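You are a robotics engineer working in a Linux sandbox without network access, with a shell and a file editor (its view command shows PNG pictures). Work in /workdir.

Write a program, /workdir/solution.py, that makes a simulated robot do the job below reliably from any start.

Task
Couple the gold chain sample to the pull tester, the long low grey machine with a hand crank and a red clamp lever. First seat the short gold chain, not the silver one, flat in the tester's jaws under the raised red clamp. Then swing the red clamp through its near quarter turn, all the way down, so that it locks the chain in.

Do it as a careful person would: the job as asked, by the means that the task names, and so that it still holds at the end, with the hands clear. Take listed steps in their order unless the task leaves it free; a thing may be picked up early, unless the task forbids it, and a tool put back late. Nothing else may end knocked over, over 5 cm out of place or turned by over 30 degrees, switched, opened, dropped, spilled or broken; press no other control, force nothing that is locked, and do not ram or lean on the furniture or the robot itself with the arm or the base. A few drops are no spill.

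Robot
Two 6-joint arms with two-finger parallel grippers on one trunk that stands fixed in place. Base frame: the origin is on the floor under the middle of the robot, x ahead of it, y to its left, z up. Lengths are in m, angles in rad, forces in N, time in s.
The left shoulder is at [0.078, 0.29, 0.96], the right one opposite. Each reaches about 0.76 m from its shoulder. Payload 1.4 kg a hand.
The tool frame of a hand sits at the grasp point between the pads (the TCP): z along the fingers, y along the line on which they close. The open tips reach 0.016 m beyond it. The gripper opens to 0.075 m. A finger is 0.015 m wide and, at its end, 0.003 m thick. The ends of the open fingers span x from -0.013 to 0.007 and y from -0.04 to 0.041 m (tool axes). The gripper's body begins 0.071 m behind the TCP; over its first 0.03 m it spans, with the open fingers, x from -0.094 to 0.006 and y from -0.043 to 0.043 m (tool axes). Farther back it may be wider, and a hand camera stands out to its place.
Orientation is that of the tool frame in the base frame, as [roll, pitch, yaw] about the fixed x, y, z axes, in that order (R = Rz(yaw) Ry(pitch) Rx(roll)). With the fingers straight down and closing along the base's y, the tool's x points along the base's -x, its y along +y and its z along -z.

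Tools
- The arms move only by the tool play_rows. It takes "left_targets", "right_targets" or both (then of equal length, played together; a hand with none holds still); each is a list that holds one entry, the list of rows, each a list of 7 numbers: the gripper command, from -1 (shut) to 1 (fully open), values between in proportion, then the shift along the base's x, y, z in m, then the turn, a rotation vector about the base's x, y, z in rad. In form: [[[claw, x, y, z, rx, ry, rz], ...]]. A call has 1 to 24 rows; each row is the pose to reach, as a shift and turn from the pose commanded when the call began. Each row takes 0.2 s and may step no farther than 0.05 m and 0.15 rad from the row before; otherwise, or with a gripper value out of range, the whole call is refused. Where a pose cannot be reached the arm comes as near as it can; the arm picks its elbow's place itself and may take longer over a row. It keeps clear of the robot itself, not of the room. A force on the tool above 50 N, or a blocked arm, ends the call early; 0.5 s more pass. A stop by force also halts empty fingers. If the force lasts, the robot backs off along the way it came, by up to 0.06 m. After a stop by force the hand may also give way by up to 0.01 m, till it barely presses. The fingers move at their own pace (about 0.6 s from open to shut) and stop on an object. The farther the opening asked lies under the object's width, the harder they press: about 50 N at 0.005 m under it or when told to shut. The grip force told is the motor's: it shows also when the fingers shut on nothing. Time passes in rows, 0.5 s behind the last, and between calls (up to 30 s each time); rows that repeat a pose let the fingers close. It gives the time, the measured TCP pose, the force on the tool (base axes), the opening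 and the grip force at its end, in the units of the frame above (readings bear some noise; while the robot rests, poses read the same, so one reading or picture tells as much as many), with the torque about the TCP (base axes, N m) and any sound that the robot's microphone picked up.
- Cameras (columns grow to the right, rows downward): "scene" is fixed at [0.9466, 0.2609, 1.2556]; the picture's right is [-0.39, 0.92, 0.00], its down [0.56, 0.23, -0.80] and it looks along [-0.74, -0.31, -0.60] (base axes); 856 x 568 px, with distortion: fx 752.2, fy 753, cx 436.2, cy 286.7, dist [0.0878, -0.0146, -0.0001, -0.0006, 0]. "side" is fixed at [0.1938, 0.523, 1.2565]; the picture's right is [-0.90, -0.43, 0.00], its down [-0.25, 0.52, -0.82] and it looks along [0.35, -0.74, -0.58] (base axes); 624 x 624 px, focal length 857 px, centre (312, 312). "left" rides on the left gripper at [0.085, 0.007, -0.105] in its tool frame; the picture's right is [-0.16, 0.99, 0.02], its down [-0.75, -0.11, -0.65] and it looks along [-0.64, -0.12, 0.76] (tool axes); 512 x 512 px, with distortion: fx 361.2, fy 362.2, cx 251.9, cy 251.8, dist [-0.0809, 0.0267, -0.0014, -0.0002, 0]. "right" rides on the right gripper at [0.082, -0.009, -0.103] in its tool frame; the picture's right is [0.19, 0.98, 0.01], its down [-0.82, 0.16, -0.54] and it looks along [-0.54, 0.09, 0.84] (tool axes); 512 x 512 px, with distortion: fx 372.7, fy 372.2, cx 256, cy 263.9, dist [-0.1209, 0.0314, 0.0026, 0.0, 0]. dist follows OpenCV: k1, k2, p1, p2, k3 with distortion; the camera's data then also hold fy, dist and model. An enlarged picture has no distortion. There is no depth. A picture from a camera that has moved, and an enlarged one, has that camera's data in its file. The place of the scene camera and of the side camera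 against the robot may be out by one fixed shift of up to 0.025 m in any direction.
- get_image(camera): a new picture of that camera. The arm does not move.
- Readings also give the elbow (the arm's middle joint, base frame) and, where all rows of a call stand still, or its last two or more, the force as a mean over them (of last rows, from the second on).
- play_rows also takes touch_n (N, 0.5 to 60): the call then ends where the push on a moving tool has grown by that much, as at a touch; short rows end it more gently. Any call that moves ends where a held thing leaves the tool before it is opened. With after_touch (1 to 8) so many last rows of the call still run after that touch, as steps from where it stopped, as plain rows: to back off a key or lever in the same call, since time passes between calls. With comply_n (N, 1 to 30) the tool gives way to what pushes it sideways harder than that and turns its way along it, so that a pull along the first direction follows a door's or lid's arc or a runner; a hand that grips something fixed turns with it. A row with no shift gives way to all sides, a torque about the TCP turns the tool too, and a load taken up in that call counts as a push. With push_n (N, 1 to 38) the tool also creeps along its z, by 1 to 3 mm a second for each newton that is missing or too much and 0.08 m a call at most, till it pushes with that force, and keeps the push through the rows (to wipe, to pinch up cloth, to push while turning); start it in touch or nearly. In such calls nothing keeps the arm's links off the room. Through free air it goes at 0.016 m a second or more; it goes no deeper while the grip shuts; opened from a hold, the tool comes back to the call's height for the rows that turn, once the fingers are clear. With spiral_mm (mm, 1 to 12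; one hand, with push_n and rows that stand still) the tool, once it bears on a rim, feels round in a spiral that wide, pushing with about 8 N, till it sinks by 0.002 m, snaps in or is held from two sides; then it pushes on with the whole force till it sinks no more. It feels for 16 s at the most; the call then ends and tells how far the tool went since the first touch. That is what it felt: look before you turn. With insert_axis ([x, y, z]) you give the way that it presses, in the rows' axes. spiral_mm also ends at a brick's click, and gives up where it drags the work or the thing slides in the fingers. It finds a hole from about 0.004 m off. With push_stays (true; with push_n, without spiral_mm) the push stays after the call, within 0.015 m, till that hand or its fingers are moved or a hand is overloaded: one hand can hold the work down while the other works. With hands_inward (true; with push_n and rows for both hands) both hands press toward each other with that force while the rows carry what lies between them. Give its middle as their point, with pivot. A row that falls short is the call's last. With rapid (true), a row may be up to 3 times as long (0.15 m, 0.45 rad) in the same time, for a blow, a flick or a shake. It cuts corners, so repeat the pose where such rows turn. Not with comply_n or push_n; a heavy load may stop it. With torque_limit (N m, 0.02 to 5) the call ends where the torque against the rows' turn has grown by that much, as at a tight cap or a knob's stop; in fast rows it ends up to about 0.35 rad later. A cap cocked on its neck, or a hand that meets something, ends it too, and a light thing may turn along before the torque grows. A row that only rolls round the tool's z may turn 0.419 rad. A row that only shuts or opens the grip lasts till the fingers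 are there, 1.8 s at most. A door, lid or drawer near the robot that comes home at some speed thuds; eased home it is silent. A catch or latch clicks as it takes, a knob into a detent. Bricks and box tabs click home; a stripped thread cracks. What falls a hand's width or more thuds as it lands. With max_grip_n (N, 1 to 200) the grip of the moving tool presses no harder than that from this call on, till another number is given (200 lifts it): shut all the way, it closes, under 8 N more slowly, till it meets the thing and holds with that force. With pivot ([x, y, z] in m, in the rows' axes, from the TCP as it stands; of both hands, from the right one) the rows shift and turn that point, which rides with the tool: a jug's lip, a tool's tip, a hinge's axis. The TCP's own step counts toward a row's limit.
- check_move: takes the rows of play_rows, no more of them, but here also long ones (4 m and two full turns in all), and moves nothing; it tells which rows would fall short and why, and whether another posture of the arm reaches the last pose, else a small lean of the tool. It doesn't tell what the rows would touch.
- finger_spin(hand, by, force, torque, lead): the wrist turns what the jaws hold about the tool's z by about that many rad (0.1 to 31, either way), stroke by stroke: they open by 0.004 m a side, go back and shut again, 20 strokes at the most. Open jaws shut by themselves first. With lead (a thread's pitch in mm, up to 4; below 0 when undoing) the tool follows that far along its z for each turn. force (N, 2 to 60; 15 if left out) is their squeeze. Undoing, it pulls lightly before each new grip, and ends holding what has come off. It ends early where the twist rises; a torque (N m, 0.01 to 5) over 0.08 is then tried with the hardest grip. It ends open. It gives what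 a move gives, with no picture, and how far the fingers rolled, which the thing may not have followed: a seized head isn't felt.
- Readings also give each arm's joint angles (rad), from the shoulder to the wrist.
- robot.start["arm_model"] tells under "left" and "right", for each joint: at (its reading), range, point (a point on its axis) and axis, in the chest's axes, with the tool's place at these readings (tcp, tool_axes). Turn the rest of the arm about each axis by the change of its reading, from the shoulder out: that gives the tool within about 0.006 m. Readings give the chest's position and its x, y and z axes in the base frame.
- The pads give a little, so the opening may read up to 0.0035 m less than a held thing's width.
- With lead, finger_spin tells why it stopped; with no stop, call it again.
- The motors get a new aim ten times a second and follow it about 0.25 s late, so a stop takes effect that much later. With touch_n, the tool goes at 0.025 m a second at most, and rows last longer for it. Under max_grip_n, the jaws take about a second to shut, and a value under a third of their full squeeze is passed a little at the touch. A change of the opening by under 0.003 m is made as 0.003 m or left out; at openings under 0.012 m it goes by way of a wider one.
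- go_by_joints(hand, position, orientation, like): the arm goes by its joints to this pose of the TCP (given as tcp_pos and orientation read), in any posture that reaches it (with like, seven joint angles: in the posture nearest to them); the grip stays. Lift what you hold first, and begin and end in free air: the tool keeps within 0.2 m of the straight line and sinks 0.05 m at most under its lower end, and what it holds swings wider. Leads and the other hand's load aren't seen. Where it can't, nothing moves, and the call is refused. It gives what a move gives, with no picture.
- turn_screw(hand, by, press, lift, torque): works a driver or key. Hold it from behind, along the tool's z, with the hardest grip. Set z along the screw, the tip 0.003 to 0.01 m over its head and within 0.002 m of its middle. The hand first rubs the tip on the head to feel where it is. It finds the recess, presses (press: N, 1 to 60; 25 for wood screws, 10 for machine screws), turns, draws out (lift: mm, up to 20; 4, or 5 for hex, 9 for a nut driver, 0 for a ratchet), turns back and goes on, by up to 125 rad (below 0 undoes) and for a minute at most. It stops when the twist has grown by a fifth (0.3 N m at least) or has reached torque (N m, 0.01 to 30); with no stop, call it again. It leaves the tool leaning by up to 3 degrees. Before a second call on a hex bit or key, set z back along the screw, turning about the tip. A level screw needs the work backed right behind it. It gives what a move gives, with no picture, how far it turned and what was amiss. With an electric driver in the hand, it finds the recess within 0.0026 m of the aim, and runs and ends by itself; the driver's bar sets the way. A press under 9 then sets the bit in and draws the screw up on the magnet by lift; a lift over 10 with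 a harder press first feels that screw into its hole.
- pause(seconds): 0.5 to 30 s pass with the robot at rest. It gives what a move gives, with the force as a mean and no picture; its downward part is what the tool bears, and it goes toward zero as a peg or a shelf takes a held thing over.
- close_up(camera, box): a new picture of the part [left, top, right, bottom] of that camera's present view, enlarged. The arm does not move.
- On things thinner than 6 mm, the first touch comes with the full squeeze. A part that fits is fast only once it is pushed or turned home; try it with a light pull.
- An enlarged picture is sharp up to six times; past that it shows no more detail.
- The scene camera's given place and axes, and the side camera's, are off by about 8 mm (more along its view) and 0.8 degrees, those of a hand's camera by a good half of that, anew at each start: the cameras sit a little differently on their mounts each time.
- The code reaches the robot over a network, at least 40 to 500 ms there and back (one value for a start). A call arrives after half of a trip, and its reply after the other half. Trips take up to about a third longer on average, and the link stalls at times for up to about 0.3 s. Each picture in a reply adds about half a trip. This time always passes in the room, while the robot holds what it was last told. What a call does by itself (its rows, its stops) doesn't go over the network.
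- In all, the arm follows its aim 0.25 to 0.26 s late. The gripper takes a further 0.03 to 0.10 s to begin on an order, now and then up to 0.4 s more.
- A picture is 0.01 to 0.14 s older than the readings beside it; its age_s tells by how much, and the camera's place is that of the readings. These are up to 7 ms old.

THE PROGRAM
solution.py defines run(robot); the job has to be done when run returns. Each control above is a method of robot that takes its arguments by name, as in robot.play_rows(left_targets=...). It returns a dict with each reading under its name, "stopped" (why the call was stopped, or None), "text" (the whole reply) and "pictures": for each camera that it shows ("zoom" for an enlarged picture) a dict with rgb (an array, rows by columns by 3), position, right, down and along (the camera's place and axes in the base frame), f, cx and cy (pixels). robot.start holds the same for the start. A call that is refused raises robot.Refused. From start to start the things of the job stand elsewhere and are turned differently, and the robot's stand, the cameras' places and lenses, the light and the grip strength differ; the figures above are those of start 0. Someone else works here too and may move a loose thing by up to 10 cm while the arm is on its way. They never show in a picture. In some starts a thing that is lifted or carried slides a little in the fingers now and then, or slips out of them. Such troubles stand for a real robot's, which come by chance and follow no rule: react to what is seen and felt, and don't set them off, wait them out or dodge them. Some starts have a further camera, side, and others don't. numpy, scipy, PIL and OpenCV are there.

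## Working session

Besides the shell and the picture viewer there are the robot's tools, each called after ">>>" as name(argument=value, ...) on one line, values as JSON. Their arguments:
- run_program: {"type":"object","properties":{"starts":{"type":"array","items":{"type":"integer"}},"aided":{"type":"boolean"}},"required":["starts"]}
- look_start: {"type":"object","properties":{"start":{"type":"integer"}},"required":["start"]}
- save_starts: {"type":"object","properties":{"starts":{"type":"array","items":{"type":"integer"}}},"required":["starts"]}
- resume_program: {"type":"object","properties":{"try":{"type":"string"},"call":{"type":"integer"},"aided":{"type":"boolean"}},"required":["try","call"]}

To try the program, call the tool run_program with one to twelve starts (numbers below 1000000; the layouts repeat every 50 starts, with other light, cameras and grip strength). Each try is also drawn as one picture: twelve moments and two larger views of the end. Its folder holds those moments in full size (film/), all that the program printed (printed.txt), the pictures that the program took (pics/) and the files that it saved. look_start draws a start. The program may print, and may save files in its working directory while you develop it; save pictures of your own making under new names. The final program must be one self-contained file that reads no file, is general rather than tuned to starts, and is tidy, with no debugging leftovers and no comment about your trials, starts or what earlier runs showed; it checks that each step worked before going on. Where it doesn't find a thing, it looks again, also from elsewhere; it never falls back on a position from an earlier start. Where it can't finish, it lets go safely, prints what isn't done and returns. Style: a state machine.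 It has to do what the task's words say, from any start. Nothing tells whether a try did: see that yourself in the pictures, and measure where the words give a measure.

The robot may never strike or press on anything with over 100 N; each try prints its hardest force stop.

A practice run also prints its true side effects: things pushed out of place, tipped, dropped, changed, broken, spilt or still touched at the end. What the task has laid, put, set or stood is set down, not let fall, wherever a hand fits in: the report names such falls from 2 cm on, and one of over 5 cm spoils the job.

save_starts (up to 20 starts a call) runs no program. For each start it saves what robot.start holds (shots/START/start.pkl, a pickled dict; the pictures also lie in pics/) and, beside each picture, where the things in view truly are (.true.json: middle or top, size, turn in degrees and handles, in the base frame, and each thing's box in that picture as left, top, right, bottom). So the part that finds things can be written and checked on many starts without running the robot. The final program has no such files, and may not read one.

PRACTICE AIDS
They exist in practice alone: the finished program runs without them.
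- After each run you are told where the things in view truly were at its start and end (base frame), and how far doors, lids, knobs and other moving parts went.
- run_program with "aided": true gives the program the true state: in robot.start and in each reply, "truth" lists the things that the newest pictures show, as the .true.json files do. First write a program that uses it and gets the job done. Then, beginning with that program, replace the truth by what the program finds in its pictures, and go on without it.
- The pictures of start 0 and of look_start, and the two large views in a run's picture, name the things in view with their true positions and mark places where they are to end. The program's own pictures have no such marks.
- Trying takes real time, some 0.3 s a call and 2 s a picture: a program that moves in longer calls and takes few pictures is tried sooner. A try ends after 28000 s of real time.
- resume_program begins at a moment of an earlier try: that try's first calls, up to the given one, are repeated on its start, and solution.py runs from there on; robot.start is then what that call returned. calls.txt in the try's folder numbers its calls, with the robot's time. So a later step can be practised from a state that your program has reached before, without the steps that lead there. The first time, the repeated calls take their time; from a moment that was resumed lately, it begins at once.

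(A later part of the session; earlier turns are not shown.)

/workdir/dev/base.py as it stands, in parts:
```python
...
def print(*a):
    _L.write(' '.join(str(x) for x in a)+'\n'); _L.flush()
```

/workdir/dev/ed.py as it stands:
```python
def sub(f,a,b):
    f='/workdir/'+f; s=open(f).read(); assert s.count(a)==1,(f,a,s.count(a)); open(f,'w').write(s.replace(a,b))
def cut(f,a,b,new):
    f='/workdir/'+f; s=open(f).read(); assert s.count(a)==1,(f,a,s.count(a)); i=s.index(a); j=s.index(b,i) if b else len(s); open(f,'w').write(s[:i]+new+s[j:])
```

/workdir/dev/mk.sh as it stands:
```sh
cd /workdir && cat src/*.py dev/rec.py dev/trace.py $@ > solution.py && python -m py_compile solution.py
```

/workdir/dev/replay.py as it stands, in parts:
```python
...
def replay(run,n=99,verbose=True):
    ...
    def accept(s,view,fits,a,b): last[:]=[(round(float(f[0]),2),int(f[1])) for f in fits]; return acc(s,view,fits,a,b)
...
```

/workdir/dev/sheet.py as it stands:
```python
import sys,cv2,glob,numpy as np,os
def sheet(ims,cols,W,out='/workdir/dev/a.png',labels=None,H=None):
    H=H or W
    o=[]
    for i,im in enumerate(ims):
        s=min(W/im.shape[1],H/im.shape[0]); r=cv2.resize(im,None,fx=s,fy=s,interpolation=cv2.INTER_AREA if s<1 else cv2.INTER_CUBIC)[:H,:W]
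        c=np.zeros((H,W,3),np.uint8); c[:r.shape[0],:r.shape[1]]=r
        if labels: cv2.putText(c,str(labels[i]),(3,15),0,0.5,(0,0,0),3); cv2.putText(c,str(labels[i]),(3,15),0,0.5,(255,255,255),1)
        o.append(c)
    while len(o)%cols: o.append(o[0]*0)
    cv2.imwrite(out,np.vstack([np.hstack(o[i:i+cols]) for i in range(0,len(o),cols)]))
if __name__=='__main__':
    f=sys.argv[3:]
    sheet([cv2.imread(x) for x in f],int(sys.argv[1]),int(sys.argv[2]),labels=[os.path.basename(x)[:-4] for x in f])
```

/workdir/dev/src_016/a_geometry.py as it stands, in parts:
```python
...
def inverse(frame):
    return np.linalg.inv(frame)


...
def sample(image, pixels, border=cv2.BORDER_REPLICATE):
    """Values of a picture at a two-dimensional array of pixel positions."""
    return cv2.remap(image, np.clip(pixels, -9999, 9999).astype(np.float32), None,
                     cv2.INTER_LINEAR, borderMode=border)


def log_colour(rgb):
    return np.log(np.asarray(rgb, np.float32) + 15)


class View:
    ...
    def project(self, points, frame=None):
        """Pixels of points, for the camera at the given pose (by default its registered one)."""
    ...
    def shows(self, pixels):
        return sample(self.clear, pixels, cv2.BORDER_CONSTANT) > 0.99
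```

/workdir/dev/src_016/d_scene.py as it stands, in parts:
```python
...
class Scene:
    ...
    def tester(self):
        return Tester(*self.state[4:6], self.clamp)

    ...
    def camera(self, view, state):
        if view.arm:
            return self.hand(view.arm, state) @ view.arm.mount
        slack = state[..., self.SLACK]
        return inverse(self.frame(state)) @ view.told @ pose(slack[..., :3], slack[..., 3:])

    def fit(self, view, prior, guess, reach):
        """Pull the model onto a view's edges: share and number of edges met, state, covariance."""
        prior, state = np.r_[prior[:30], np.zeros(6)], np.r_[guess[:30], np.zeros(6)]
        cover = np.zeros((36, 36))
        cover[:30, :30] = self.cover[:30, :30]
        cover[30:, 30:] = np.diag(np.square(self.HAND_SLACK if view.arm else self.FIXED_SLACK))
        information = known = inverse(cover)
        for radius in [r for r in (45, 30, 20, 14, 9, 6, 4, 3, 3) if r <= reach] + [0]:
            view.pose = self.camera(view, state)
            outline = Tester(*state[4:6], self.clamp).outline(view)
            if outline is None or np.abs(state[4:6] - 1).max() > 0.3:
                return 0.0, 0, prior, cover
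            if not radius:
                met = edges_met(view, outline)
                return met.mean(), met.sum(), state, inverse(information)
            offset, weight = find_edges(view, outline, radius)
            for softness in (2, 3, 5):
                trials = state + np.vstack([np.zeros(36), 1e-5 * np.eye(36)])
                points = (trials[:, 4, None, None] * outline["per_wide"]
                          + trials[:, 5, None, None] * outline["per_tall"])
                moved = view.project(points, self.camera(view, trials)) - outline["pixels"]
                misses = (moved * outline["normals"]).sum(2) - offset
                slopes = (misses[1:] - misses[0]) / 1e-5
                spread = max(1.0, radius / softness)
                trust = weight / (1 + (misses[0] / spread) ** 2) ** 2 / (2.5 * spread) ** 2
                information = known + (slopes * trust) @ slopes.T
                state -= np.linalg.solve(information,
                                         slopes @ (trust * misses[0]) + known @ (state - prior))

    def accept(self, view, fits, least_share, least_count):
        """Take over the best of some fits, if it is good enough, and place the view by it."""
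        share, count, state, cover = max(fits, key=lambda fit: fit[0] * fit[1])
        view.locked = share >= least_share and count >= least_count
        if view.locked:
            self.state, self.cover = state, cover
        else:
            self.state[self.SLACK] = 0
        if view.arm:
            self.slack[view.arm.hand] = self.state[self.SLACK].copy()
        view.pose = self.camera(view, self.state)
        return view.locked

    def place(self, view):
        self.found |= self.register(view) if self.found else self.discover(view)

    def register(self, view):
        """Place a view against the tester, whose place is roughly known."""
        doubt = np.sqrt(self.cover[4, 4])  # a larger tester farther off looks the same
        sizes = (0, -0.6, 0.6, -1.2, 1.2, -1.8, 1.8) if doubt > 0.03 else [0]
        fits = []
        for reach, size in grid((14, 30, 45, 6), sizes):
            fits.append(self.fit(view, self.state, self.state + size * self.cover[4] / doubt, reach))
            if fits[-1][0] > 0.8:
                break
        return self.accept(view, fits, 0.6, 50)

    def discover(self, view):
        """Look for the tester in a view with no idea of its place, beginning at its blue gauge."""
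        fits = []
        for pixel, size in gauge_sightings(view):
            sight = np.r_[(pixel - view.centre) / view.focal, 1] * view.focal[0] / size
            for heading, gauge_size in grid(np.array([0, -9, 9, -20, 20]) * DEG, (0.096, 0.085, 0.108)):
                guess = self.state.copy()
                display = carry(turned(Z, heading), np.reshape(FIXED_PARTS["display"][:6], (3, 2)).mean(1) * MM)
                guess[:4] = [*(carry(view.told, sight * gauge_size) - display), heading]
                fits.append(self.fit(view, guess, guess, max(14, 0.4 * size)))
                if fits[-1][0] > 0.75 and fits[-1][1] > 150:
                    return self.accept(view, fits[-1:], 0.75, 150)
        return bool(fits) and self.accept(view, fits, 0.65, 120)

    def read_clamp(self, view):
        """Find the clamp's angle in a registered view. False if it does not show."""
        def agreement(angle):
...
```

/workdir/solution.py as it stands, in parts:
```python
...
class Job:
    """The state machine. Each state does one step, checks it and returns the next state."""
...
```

View /workdir/dev/a.png

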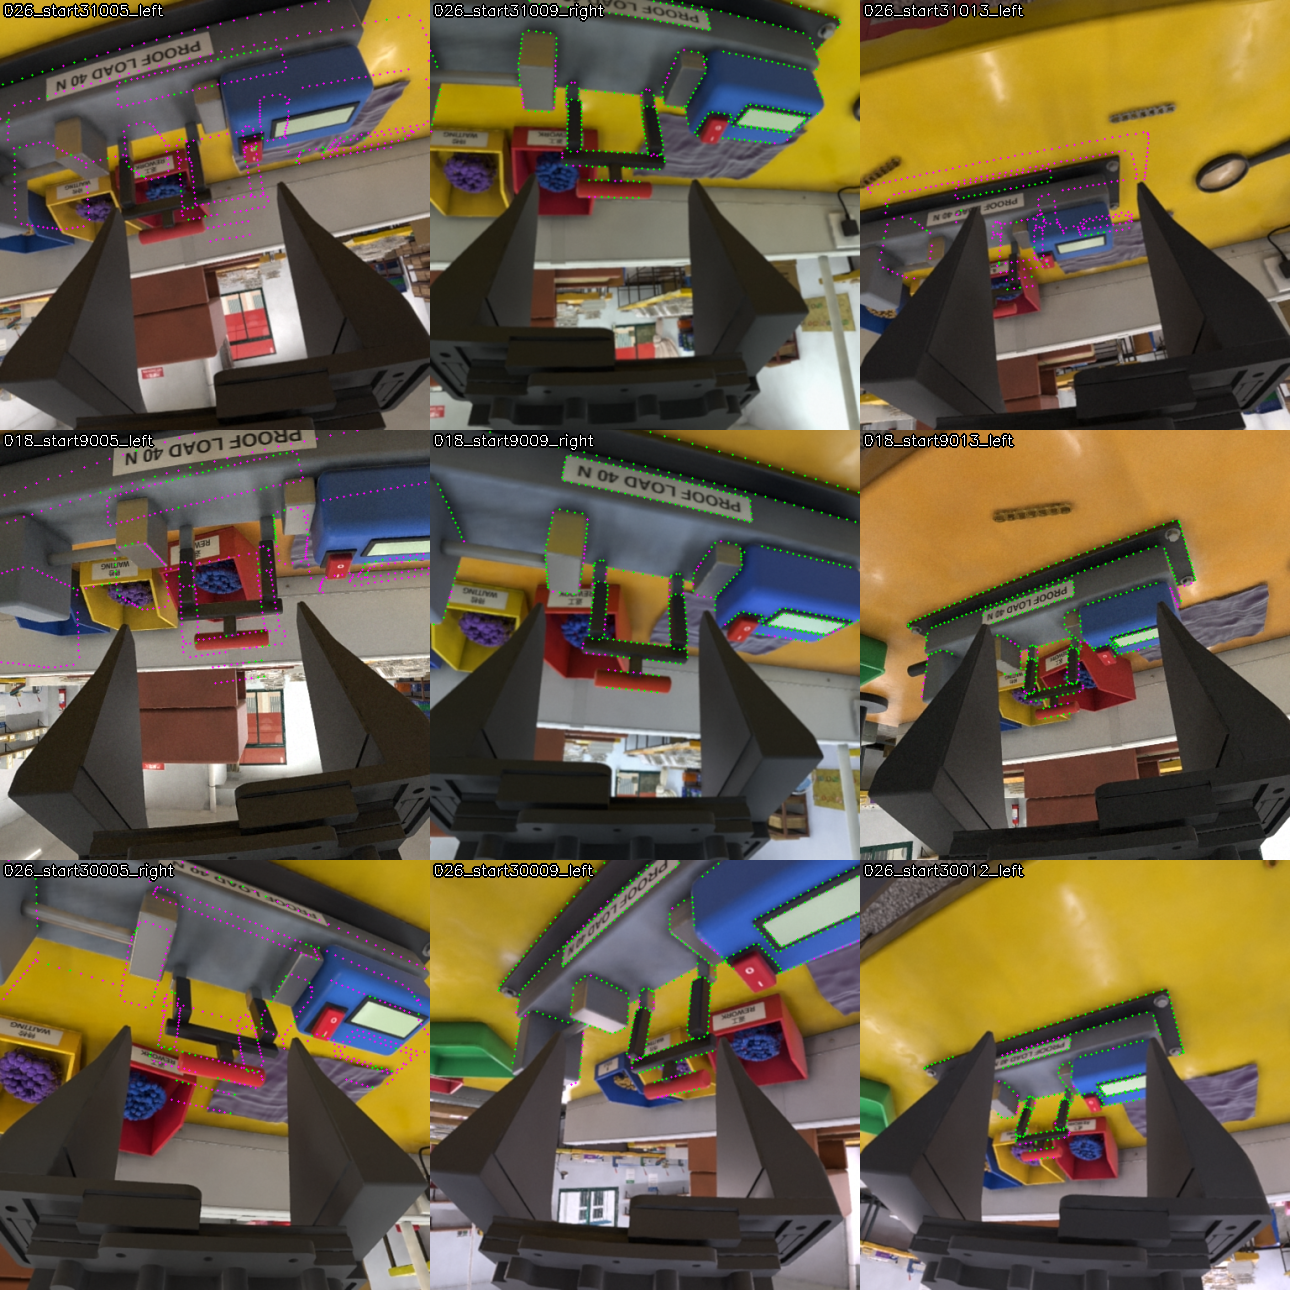

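```bash
cd /workdir && cp -r src dev/src_026 && cat dev/ed.py && cat > dev/t20.py <<'EOF'
from replay import *
runs=sorted(os.path.basename(d) for p in sys.argv[3:] for d in glob.glob(f'/workdir/runs/{p}_*'))
k=int(sys.argv[1]); n=int(sys.argv[2])
for run in runs[k::2]:
    t=time.time(); job,out,T=replay(run,n,False)
    print(run,' '.join('%s%s%s'%(o[0][4] if o[0][4]!='s' else o[0][4:6],'+' if o[1].locked else '-','%d/%d'%(o[4][0]*100,o[4][1]) if o[4] else '') for o in out if o[4] and o[4][1]),(job.scene.state[:6]-T)[[4,5]]*100,'%.0fs'%(time.time()-t),flush=True)
EOF
python - <<'EOF'
import sys; sys.path.insert(0,'/workdir/dev')
from ed import *
f='/workdir/src/d_scene.py'
sub(f,'''    def fit(self, view, prior, guess, reach):
        """Pull the model onto a view's edges: share and number of edges met, state, covariance."""
        prior, state = np.r_[prior[:30], np.zeros(6)], np.r_[guess[:30], np.zeros(6)]
        cover = np.zeros((36, 36))
        cover[:30, :30] = self.cover[:30, :30]
        cover[30:, 30:] = np.diag(np.square(self.HAND_SLACK if view.arm else self.FIXED_SLACK))
        information = known = inverse(cover)
''','''    def drawn(self, view, outline, states):
        """Pixels of an outline's samples at each of some states."""
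        points = states[:, 4, None, None] * outline["per_wide"] + states[:, 5, None, None] * outline["per_tall"]
        return view.project(points, self.camera(view, states))

    def fit(self, view, prior, guess, reach):
        """Pull the model onto a view's edges: share and number of edges met, state, covariance."""
        state = guess.copy()
        information = known = inverse(self.cover)
''')
sub(f,"return 0.0, 0, prior, cover","return 0.0, 0, prior, self.cover")
sub(f,'''                points = (trials[:, 4, None, None] * outline["per_wide"]
                          + trials[:, 5, None, None] * outline["per_tall"])
                moved = view.project(points, self.camera(view, trials)) - outline["pixels"]
''','''                moved = self.drawn(view, outline, trials) - outline["pixels"]
''')
sub(f,'''        else:
            self.state[self.SLACK] = 0
        if view.arm:''','''        if view.arm:''')
cut(f,'    def place(self, view):','    def discover(self, view):','''    def place(self, view):
        """Register a new picture, whose camera has a slack of its own."""
        self.state[self.SLACK] = self.cover[self.SLACK] = self.cover[:, self.SLACK] = 0
        self.cover[self.SLACK, self.SLACK] = np.diag(np.square(self.HAND_SLACK if view.arm else self.FIXED_SLACK))
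        self.found |= self.register(view) if self.found else self.discover(view)

    def guesses(self, view):
        """The present state, and then those of many likely ones that suit a view's colours best."""
        yield self.state
        view.pose = self.camera(view, self.state)
        outline = self.tester.outline(view)
        if outline is not None:
            states = np.random.default_rng(0).multivariate_normal(self.state, 2 * self.cover, 3000)
            pixels, across = self.drawn(view, outline, states), 6 * outline["normals"]
            image = cv2.GaussianBlur(log_colour(view.rgb), (0, 0), 3)
            contrast = sample(image, pixels + across) - sample(image, pixels - across)
            agreement = np.tanh((contrast * outline["contrast"]).sum(2)) * view.shows(pixels)
            yield from states[np.argsort(-agreement.sum(1))[:4]]

    def register(self, view):
        """Place a view against the tester, whose place is roughly known."""
        fits = []
        for guess in self.guesses(view):
            for reach in (14, 30, 6):
                fits.append(self.fit(view, self.state, guess, reach))
                if fits[-1][0] > 0.8:
                    return self.accept(view, fits, 0.6, 50)
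        return self.accept(view, fits, 0.6, 50)

''')
EOF
cd dev; export OMP_NUM_THREADS=1; sed -n 68,100p ../src/d_scene.py; python replay.py 3 026_start31 018_start9 026_start30
```

```text
def sub(f,a,b):
    f='/workdir/'+f; s=open(f).read(); assert s.count(a)==1,(f,a,s.count(a)); open(f,'w').write(s.replace(a,b))
def cut(f,a,b,new):
    f='/workdir/'+f; s=open(f).read(); assert s.count(a)==1,(f,a,s.count(a)); i=s.index(a); j=s.index(b,i) if b else len(s); open(f,'w').write(s[:i]+new+s[j:])
                met = edges_met(view, outline)
                return met.mean(), met.sum(), state, inverse(information)
            offset, weight = find_edges(view, outline, radius)
            for softness in (2, 3, 5):
                trials = state + np.vstack([np.zeros(36), 1e-5 * np.eye(36)])
                points = (trials[:, 4, None, None] * outline["per_wide"]
                          + trials[:, 5, None, None] * outline["per_tall"])
                moved = view.project(points, self.camera(view, trials)) - outline["pixels"]
                misses = (moved * outline["normals"]).sum(2) - offset
                slopes = (misses[1:] - misses[0]) / 1e-5
                spread = max(1.0, radius / softness)
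                trust = weight / (1 + (misses[0] / spread) ** 2) ** 2 / (2.5 * spread) ** 2
                information = known + (slopes * trust) @ slopes.T
                state -= np.linalg.solve(information,
                                         slopes @ (trust * misses[0]) + known @ (state - prior))

    def accept(self, view, fits, least_share, least_count):
        """Take over the best of some fits, if it is good enough, and place the view by it."""
        share, count, state, cover = max(fits, key=lambda fit: fit[0] * fit[1])
        view.locked = share >= least_share and count >= least_count
        if view.locked:
            self.state, self.cover = state, cover
        else:
            self.state[self.SLACK] = 0
        if view.arm:
            self.slack[view.arm.hand] = self.state[self.SLACK].copy()
        view.pose = self.camera(view, self.state)
        return view.locked

    def place(self, view):
        self.found |= self.register(view) if self.found else self.discover(view)

    def register(self, view):
026_start31
000_left 0 [-590.28   67.08 -841.68    5.82   -4.61   -8.1 ] [] 0 0.0s
000_right 0 [-590.28   67.08 -841.68    5.82   -4.61   -8.1 ] [] 0 0.0s
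000_scene 0 [-590.28   67.08 -841.68    5.82   -4.61   -8.1 ] [(0.3, 58), (0.31, 85), (0.33, 86)] 30 2.0s
000_side 1 [19.98 26.88 43.06 -0.12 -5.27 -5.91] [(0.94, 369)] 1 0.1s
005_left 0 [19.98 26.88 43.06 -0.12 -5.27 -5.91] [(0.3, 132), (0.31, 132), (0.31, 135)] 28 2.5s
009_right 1 [ 4.79  4.7  -0.52  0.37  0.25 -0.17] [(0.17, 78), (0.19, 72), (0.9, 351)] 5 0.4s
013_left 0 [ 4.79  4.7  -0.52  0.37  0.25 -0.17] [(0.13, 42), (0.21, 65), (0.47, 141)] 4 0.3s
left [0. 0. 0. 0. 0. 0. 0. 0. 0. 0. 0. 0.]
right [-0.08 -0.11 -0.09 -0.39 -0.55  4.02 -0.06  0.14 -0.12 -0.03  0.04  0.21]
018_start9
000_left 0 [-573.18   57.68 -928.13    4.18   -7.49  -15.43] [] 0 0.0s
000_right 0 [-573.18   57.68 -928.13    4.18   -7.49  -15.43] [] 0 0.0s
000_scene 1 [-22.64 -28.45  51.31   0.62  -8.27 -11.41] [(0.89, 222)] 1 1.5s
000_side 1 [ 7.41  6.83 17.49  0.35 -2.55 -4.64] [(0.37, 130), (0.5, 178), (0.86, 310)] 5 0.3s
005_left 0 [ 7.41  6.83 17.49  0.35 -2.55 -4.64] [(0.22, 98), (0.23, 105), (0.25, 109)] 4 0.4s
009_right 1 [-6.97 -0.05  4.21  0.37 -2.1  -3.35] [(0.29, 132), (0.89, 403)] 2 0.2s
013_left 1 [-2.22  0.74  1.5  -0.03 -1.86 -2.94] [(0.3, 99), (0.88, 313)] 2 0.2s
left [ 0.18 -0.56 -0.36 -1.94 -1.2   3.96  0.51 -0.72 -0.32  0.01 -0.4  -0.17]
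right [-0.19  0.58  0.23  0.63  1.07  0.13 -1.12  0.4   0.47  0.29  0.42 -0.02]
026_start30
000_left 0 [-470.26  196.04 -832.38    4.28   -5.01   -4.17] [] 0 0.0s
000_right 0 [-470.26  196.04 -832.38    4.28   -5.01   -4.17] [(0.0, 0), (0.0, 0), (0.0, 0)] 15 0.0s
000_scene 1 [ 6.34  4.87 28.21  0.51 -3.23 -2.49] [(0.76, 199)] 1 0.1s
000_side 1 [ 13.97 -12.18   9.9    0.33  -1.43  -0.77] [(0.18, 57), (0.32, 104), (0.95, 308)] 3 0.2s
005_right 0 [ 13.97 -12.18   9.9    0.33  -1.43  -0.77] [(0.2, 89), (0.21, 95), (0.21, 95)] 4 0.4s
009_left 1 [ 5.55  5.21  4.85  0.17 -1.2  -1.06] [(0.27, 122), (0.31, 141), (0.9, 384)] 3 0.3s
012_left 1 [ 7.61  4.18  3.13 -0.05 -0.58 -0.63] [(0.89, 249)] 1 0.1s
left [-0.15  0.18 -0.14 -1.59  0.79 -0.56 -0.21 -0.8  -0.39  0.11  0.15  0.08]
right [0. 0. 0. 0. 0. 0. 0. 0. 0. 0. 0. 0.]Traceback (most recent call last):
  File "<stdin>", line 4, in <module>
  File "/workdir/dev/ed.py", line 2, in sub
    f='/workdir/'+f; s=open(f).read(); assert s.count(a)==1,(f,a,s.count(a)); open(f,'w').write(s.replace(a,b))
                       ~~~~^^^
FileNotFoundError: [Errno 2] No such file or directory: '/workdir//workdir/src/d_scene.py'
```

```bash
cd /workdir && python - <<'EOF'
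import sys; sys.path.insert(0,'/workdir/dev')
from ed import *
f='src/d_scene.py'
sub(f,'''    def fit(self, view, prior, guess, reach):
        """Pull the model onto a view's edges: share and number of edges met, state, covariance."""
        prior, state = np.r_[prior[:30], np.zeros(6)], np.r_[guess[:30], np.zeros(6)]
        cover = np.zeros((36, 36))
        cover[:30, :30] = self.cover[:30, :30]
        cover[30:, 30:] = np.diag(np.square(self.HAND_SLACK if view.arm else self.FIXED_SLACK))
        information = known = inverse(cover)
''','''    def drawn(self, view, outline, states):
        """Pixels of an outline's samples at each of some states."""
        points = states[:, 4, None, None] * outline["per_wide"] + states[:, 5, None, None] * outline["per_tall"]
        return view.project(points, self.camera(view, states))

    def fit(self, view, prior, guess, reach):
        """Pull the model onto a view's edges: share and number of edges met, state, covariance."""
        state = guess.copy()
        information = known = inverse(self.cover)
''')
sub(f,"return 0.0, 0, prior, cover","return 0.0, 0, prior, self.cover")
sub(f,'''                points = (trials[:, 4, None, None] * outline["per_wide"]
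                          + trials[:, 5, None, None] * outline["per_tall"])
                moved = view.project(points, self.camera(view, trials)) - outline["pixels"]
''','''                moved = self.drawn(view, outline, trials) - outline["pixels"]
''')
sub(f,'''        else:
            self.state[self.SLACK] = 0
        if view.arm:''','''        if view.arm:''')
cut(f,'    def place(self, view):','    def discover(self, view):','''    def place(self, view):
        """Register a new picture, whose camera has a slack of its own."""
        self.state[self.SLACK] = self.cover[self.SLACK] = self.cover[:, self.SLACK] = 0
        self.cover[self.SLACK, self.SLACK] = np.diag(np.square(self.HAND_SLACK if view.arm else self.FIXED_SLACK))
        self.found |= self.register(view) if self.found else self.discover(view)

    def guesses(self, view):
        """The present state, and then those of many likely ones that suit a view's colours best."""
        yield self.state
        view.pose = self.camera(view, self.state)
        outline = self.tester.outline(view)
        if outline is not None:
            states = np.random.default_rng(0).multivariate_normal(self.state, 2 * self.cover, 3000)
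            pixels, across = self.drawn(view, outline, states), 6 * outline["normals"]
            image = cv2.GaussianBlur(log_colour(view.rgb), (0, 0), 3)
            contrast = sample(image, pixels + across) - sample(image, pixels - across)
            agreement = np.tanh((contrast * outline["contrast"]).sum(2)) * view.shows(pixels)
            yield from states[np.argsort(-agreement.sum(1))[:4]]

    def register(self, view):
        """Place a view against the tester, whose place is roughly known."""
        fits = []
        for guess in self.guesses(view):
            for reach in (14, 30, 6):
                fits.append(self.fit(view, self.state, guess, reach))
                if fits[-1][0] > 0.8:
                    return self.accept(view, fits, 0.6, 50)
        return self.accept(view, fits, 0.6, 50)

''')
EOF
cd dev; export OMP_NUM_THREADS=1; (python t20.py 0 8 017 018 026 > /tmp/a0.txt 2>&1 &  python t20.py 1 8 017 018 026 > /tmp/a1.txt 2>&1; wait); cat /tmp/a0.txt /tmp/a1.txt | sort | sed 's/_start/ /'
```

```text
017 2 l+93/168 r+85/149 sc+92/313 si+86/314 l+94/426 l+88/232 l+86/136 l-100/41 l-100/38 l-97/35 l+89/332 l+86/310 [0.04 0.23] 4s
017 21 l+88/169 r+93/210 sc+90/280 si+78/255 l+94/447 l+91/269 l+91/258 l+94/287 l+98/241 l+95/225 l+99/228 l+77/92 [0.17 0.65] 6s
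017 24 sc+87/301 si+96/321 l+75/316 l+90/300 l+95/105 l+93/285 l-68/45 l-67/31 l-67/32 l+73/177 [ 0.04 -0.2 ] 9s
017 26 l-38/26 sc+89/272 si+95/318 l+89/401 l+92/277 r+94/312 l+92/202 l+96/164 l+81/146 l+76/119 l+71/68 [-0.03 -0.3 ] 6s
017 4 l+84/156 r+85/186 sc+95/305 si+93/307 l+83/387 l+85/258 r+90/244 l+99/125 l-98/49 [-1.06 -0.42] 4s
017 5 l-93/80 sc+90/300 si+96/361 l+90/377 l+94/235 l+92/266 r+95/385 r+91/420 r+99/90 r+98/65 r+96/50 [-0.63 -1.06] 5s
018 10 l+94/175 r+89/196 sc+95/319 si+91/371 l+82/393 l+88/276 l+99/105 r+93/366 r+92/429 r-82/33 r-63/17 r-87/26 [0.02 0.17] 5s
018 11 l+97/264 r+93/183 sc+92/366 si+77/256 l+90/424 l+95/317 r+94/110 r+91/353 [0.22 0.6 ] 5s
018 12 sc+79/267 si+82/296 l+91/410 l+95/331 l+96/224 l+90/145 l+90/254 l+93/99 r+89/390 r+92/414 [-0.47 -1.06] 4s
018 13 l+92/164 r+93/169 sc+84/326 si+91/330 l+90/424 l+90/282 l+96/81 l-65/30 l-72/28 l-70/21 l+89/315 l+91/326 [-0.8  -1.43] 6s
018 14 l+90/240 r+95/188 sc+81/286 si+89/333 l+92/450 l+89/290 l+92/288 r+91/319 r+95/320 r+66/131 r+66/107 r-95/19 [-0.31 -0.13] 7s
018 15 l+90/161 r+86/115 sc+92/315 si+87/295 r+92/371 l+90/280 l+86/124 r+91/339 [-0.74  0.23] 4s
018 16 l+91/203 r+88/132 sc+89/301 si+93/378 l+85/408 l+88/318 l+99/78 l+75/64 r+95/345 r+97/400 [-0.18 -0.15] 5s
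018 17 l+97/178 r+88/168 sc+94/347 si+92/288 l+87/410 l+93/300 l+90/123 r+90/398 r+88/421 r-89/31 r-84/21 r-85/17 [-1.21 -1.7 ] 4s
018 6 l+94/166 r+93/217 sc+94/317 si+95/289 l+84/400 l+88/271 r+94/194 r+93/336 r+91/126 r+79/67 r+84/76 r+86/313 [ 0.02 -0.18] 4s
018 7 l-34/52 sc+95/322 si+94/220 l+88/390 l+89/252 l+92/78 l+76/54 l+73/51 l+77/50 l+91/328 l+89/326 [0.44 0.56] 7s
018 8 l+90/268 r+94/232 sc+87/258 si+94/349 l+88/436 l+93/312 l+93/125 r+93/359 r+92/389 r+84/83 r+96/131 r+98/85 [-0.11  0.19] 4s
018 9 sc+89/222 si+86/309 l+84/341 r+90/405 l+91/321 l+84/217 r+87/349 r-91/49 r-94/16 r-90/46 [-0.87 -1.86] 6s
026 27 l+87/252 r+95/221 sc+91/318 si+97/312 l+85/414 l+92/275 l+96/159 r+91/361 r+95/418 r-100/16 [0.61 0.07] 4s
026 28 l-82/79 sc+87/298 si+91/331 l+89/419 l+93/251 l+94/135 r+95/410 r+95/441 [-1.32 -1.07] 5s
026 29 l+95/179 r+97/238 sc+86/342 si+96/300 l+86/380 l+89/239 l+92/146 r+91/343 r+95/382 r+61/53 r+93/75 r+82/64 [-0.58 -0.95] 4s
026 30 sc+76/199 si+95/308 r+89/391 l+90/383 l+90/251 r+95/314 l-94/45 l-83/10 r+91/397 [-0.43 -0.27] 4s
026 31 sc-33/86 si+94/369 l+91/398 r+89/351 l+91/252 r+90/205 r+90/120 r+89/110 r+92/201 r+100/74 [-0.68 -1.27] 6s
026 32 r-36/66 sc+87/277 si+95/261 l+90/377 l+90/267 r+94/263 l+100/68 l-100/19 l-100/17 l-100/11 l-100/11 [-0.96 -1.88] 5s
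026 33 sc+91/328 si+85/286 l+89/438 l+91/298 r+93/218 r+90/342 r+86/132 r+76/71 r+80/85 r+93/363 [-0.9  -1.11] 5s
026 34 sc+85/252 si+92/309 l+89/380 l+93/257 l+100/68 l-55/21 l-54/21 l-64/25 l+89/325 l+90/330 [-0.51 -0.57] 5s
026 35 l+90/168 r+93/113 sc+98/322 si+89/330 l+85/376 l+84/266 r+93/263 r+96/98 r-75/12 r-50/5 r+92/320 [0.16 0.43] 5s
026 36 l+91/222 r+95/141 sc+86/253 si+94/306 l+91/442 l+88/272 r+92/258 l+100/60 l-89/17 [0.95 1.47] 3s
026 37 l+89/171 r+91/160 sc+94/355 si+91/315 l+87/400 l+90/276 l+93/189 r+93/334 r+91/394 r+92/55 r-76/32 r+90/138 [-0.19  0.43] 5s
026 38 l+97/132 r+91/197 sc+97/293 si+98/347 l+92/428 l+92/283 l+97/203 r+92/406 r+90/448 r-98/49 r-100/27 r-100/30 [-0.09  0.11] 4s
```

```bash
cd /workdir && python dev/sheet.py 2 640 runs/026_start31/pics/000_scene.png runs/026_start30/pics/000_scene.png; ls shots | wc -l; ls shots | tr '\n' ' '; for d in shots/*; do ls $d/pics | grep -c side.png; done | tr '\n' ' '
```

```text
40
0 1 10 11 12 13 14 15 16 17 18 19 2 20 21 22 23 24 25 26 27 28 29 3 30 31 32 33 34 35 36 37 38 39 4 5 6 7 8 9 1 1 1 1 1 1 1 1 1 1 1 1 1 1 1 1 1 1 1 1 1 1 1 1 1 1 1 1 1 1 1 1 1 1 1 1 1 1 1 1 
```

View /workdir/dev/a.png

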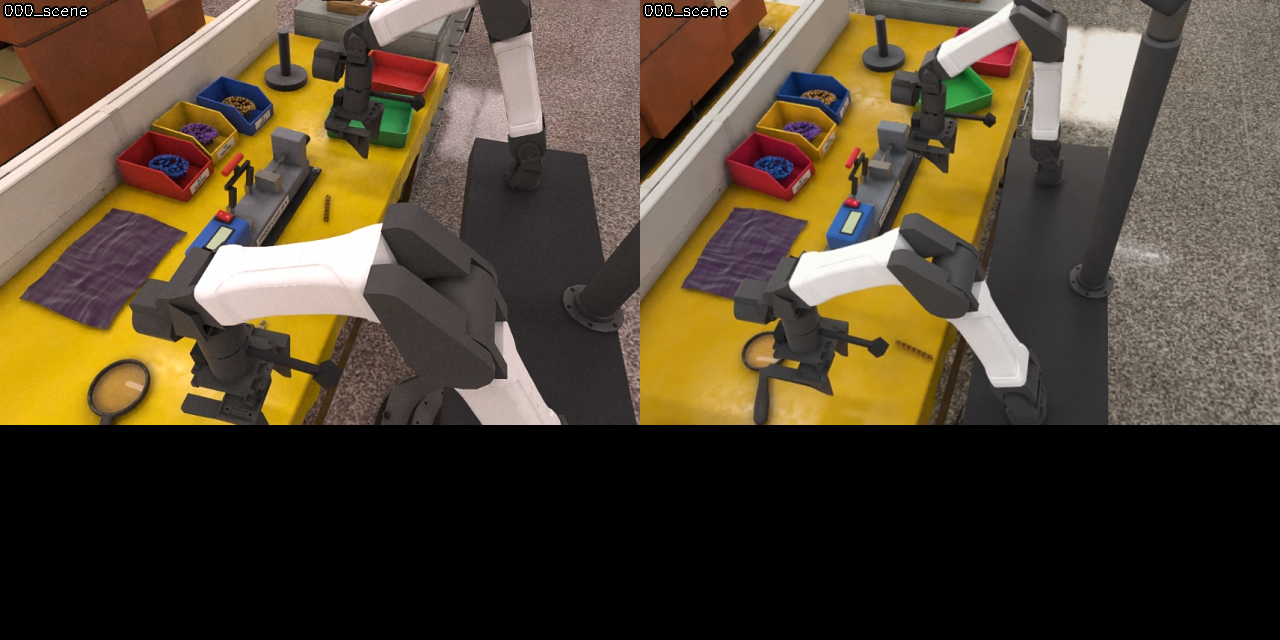

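```bash
cd /workdir && cat > dev/e9.py <<'EOF'

_run9=Job.run
def run9(self):
    self.robot.start=dict(self.robot.start,pictures={})
    return _run9(self)
Job.run=run9
EOF
sh dev/mk.sh dev/e9.py && grep -c "def guesses" solution.py
```

```text
1
```

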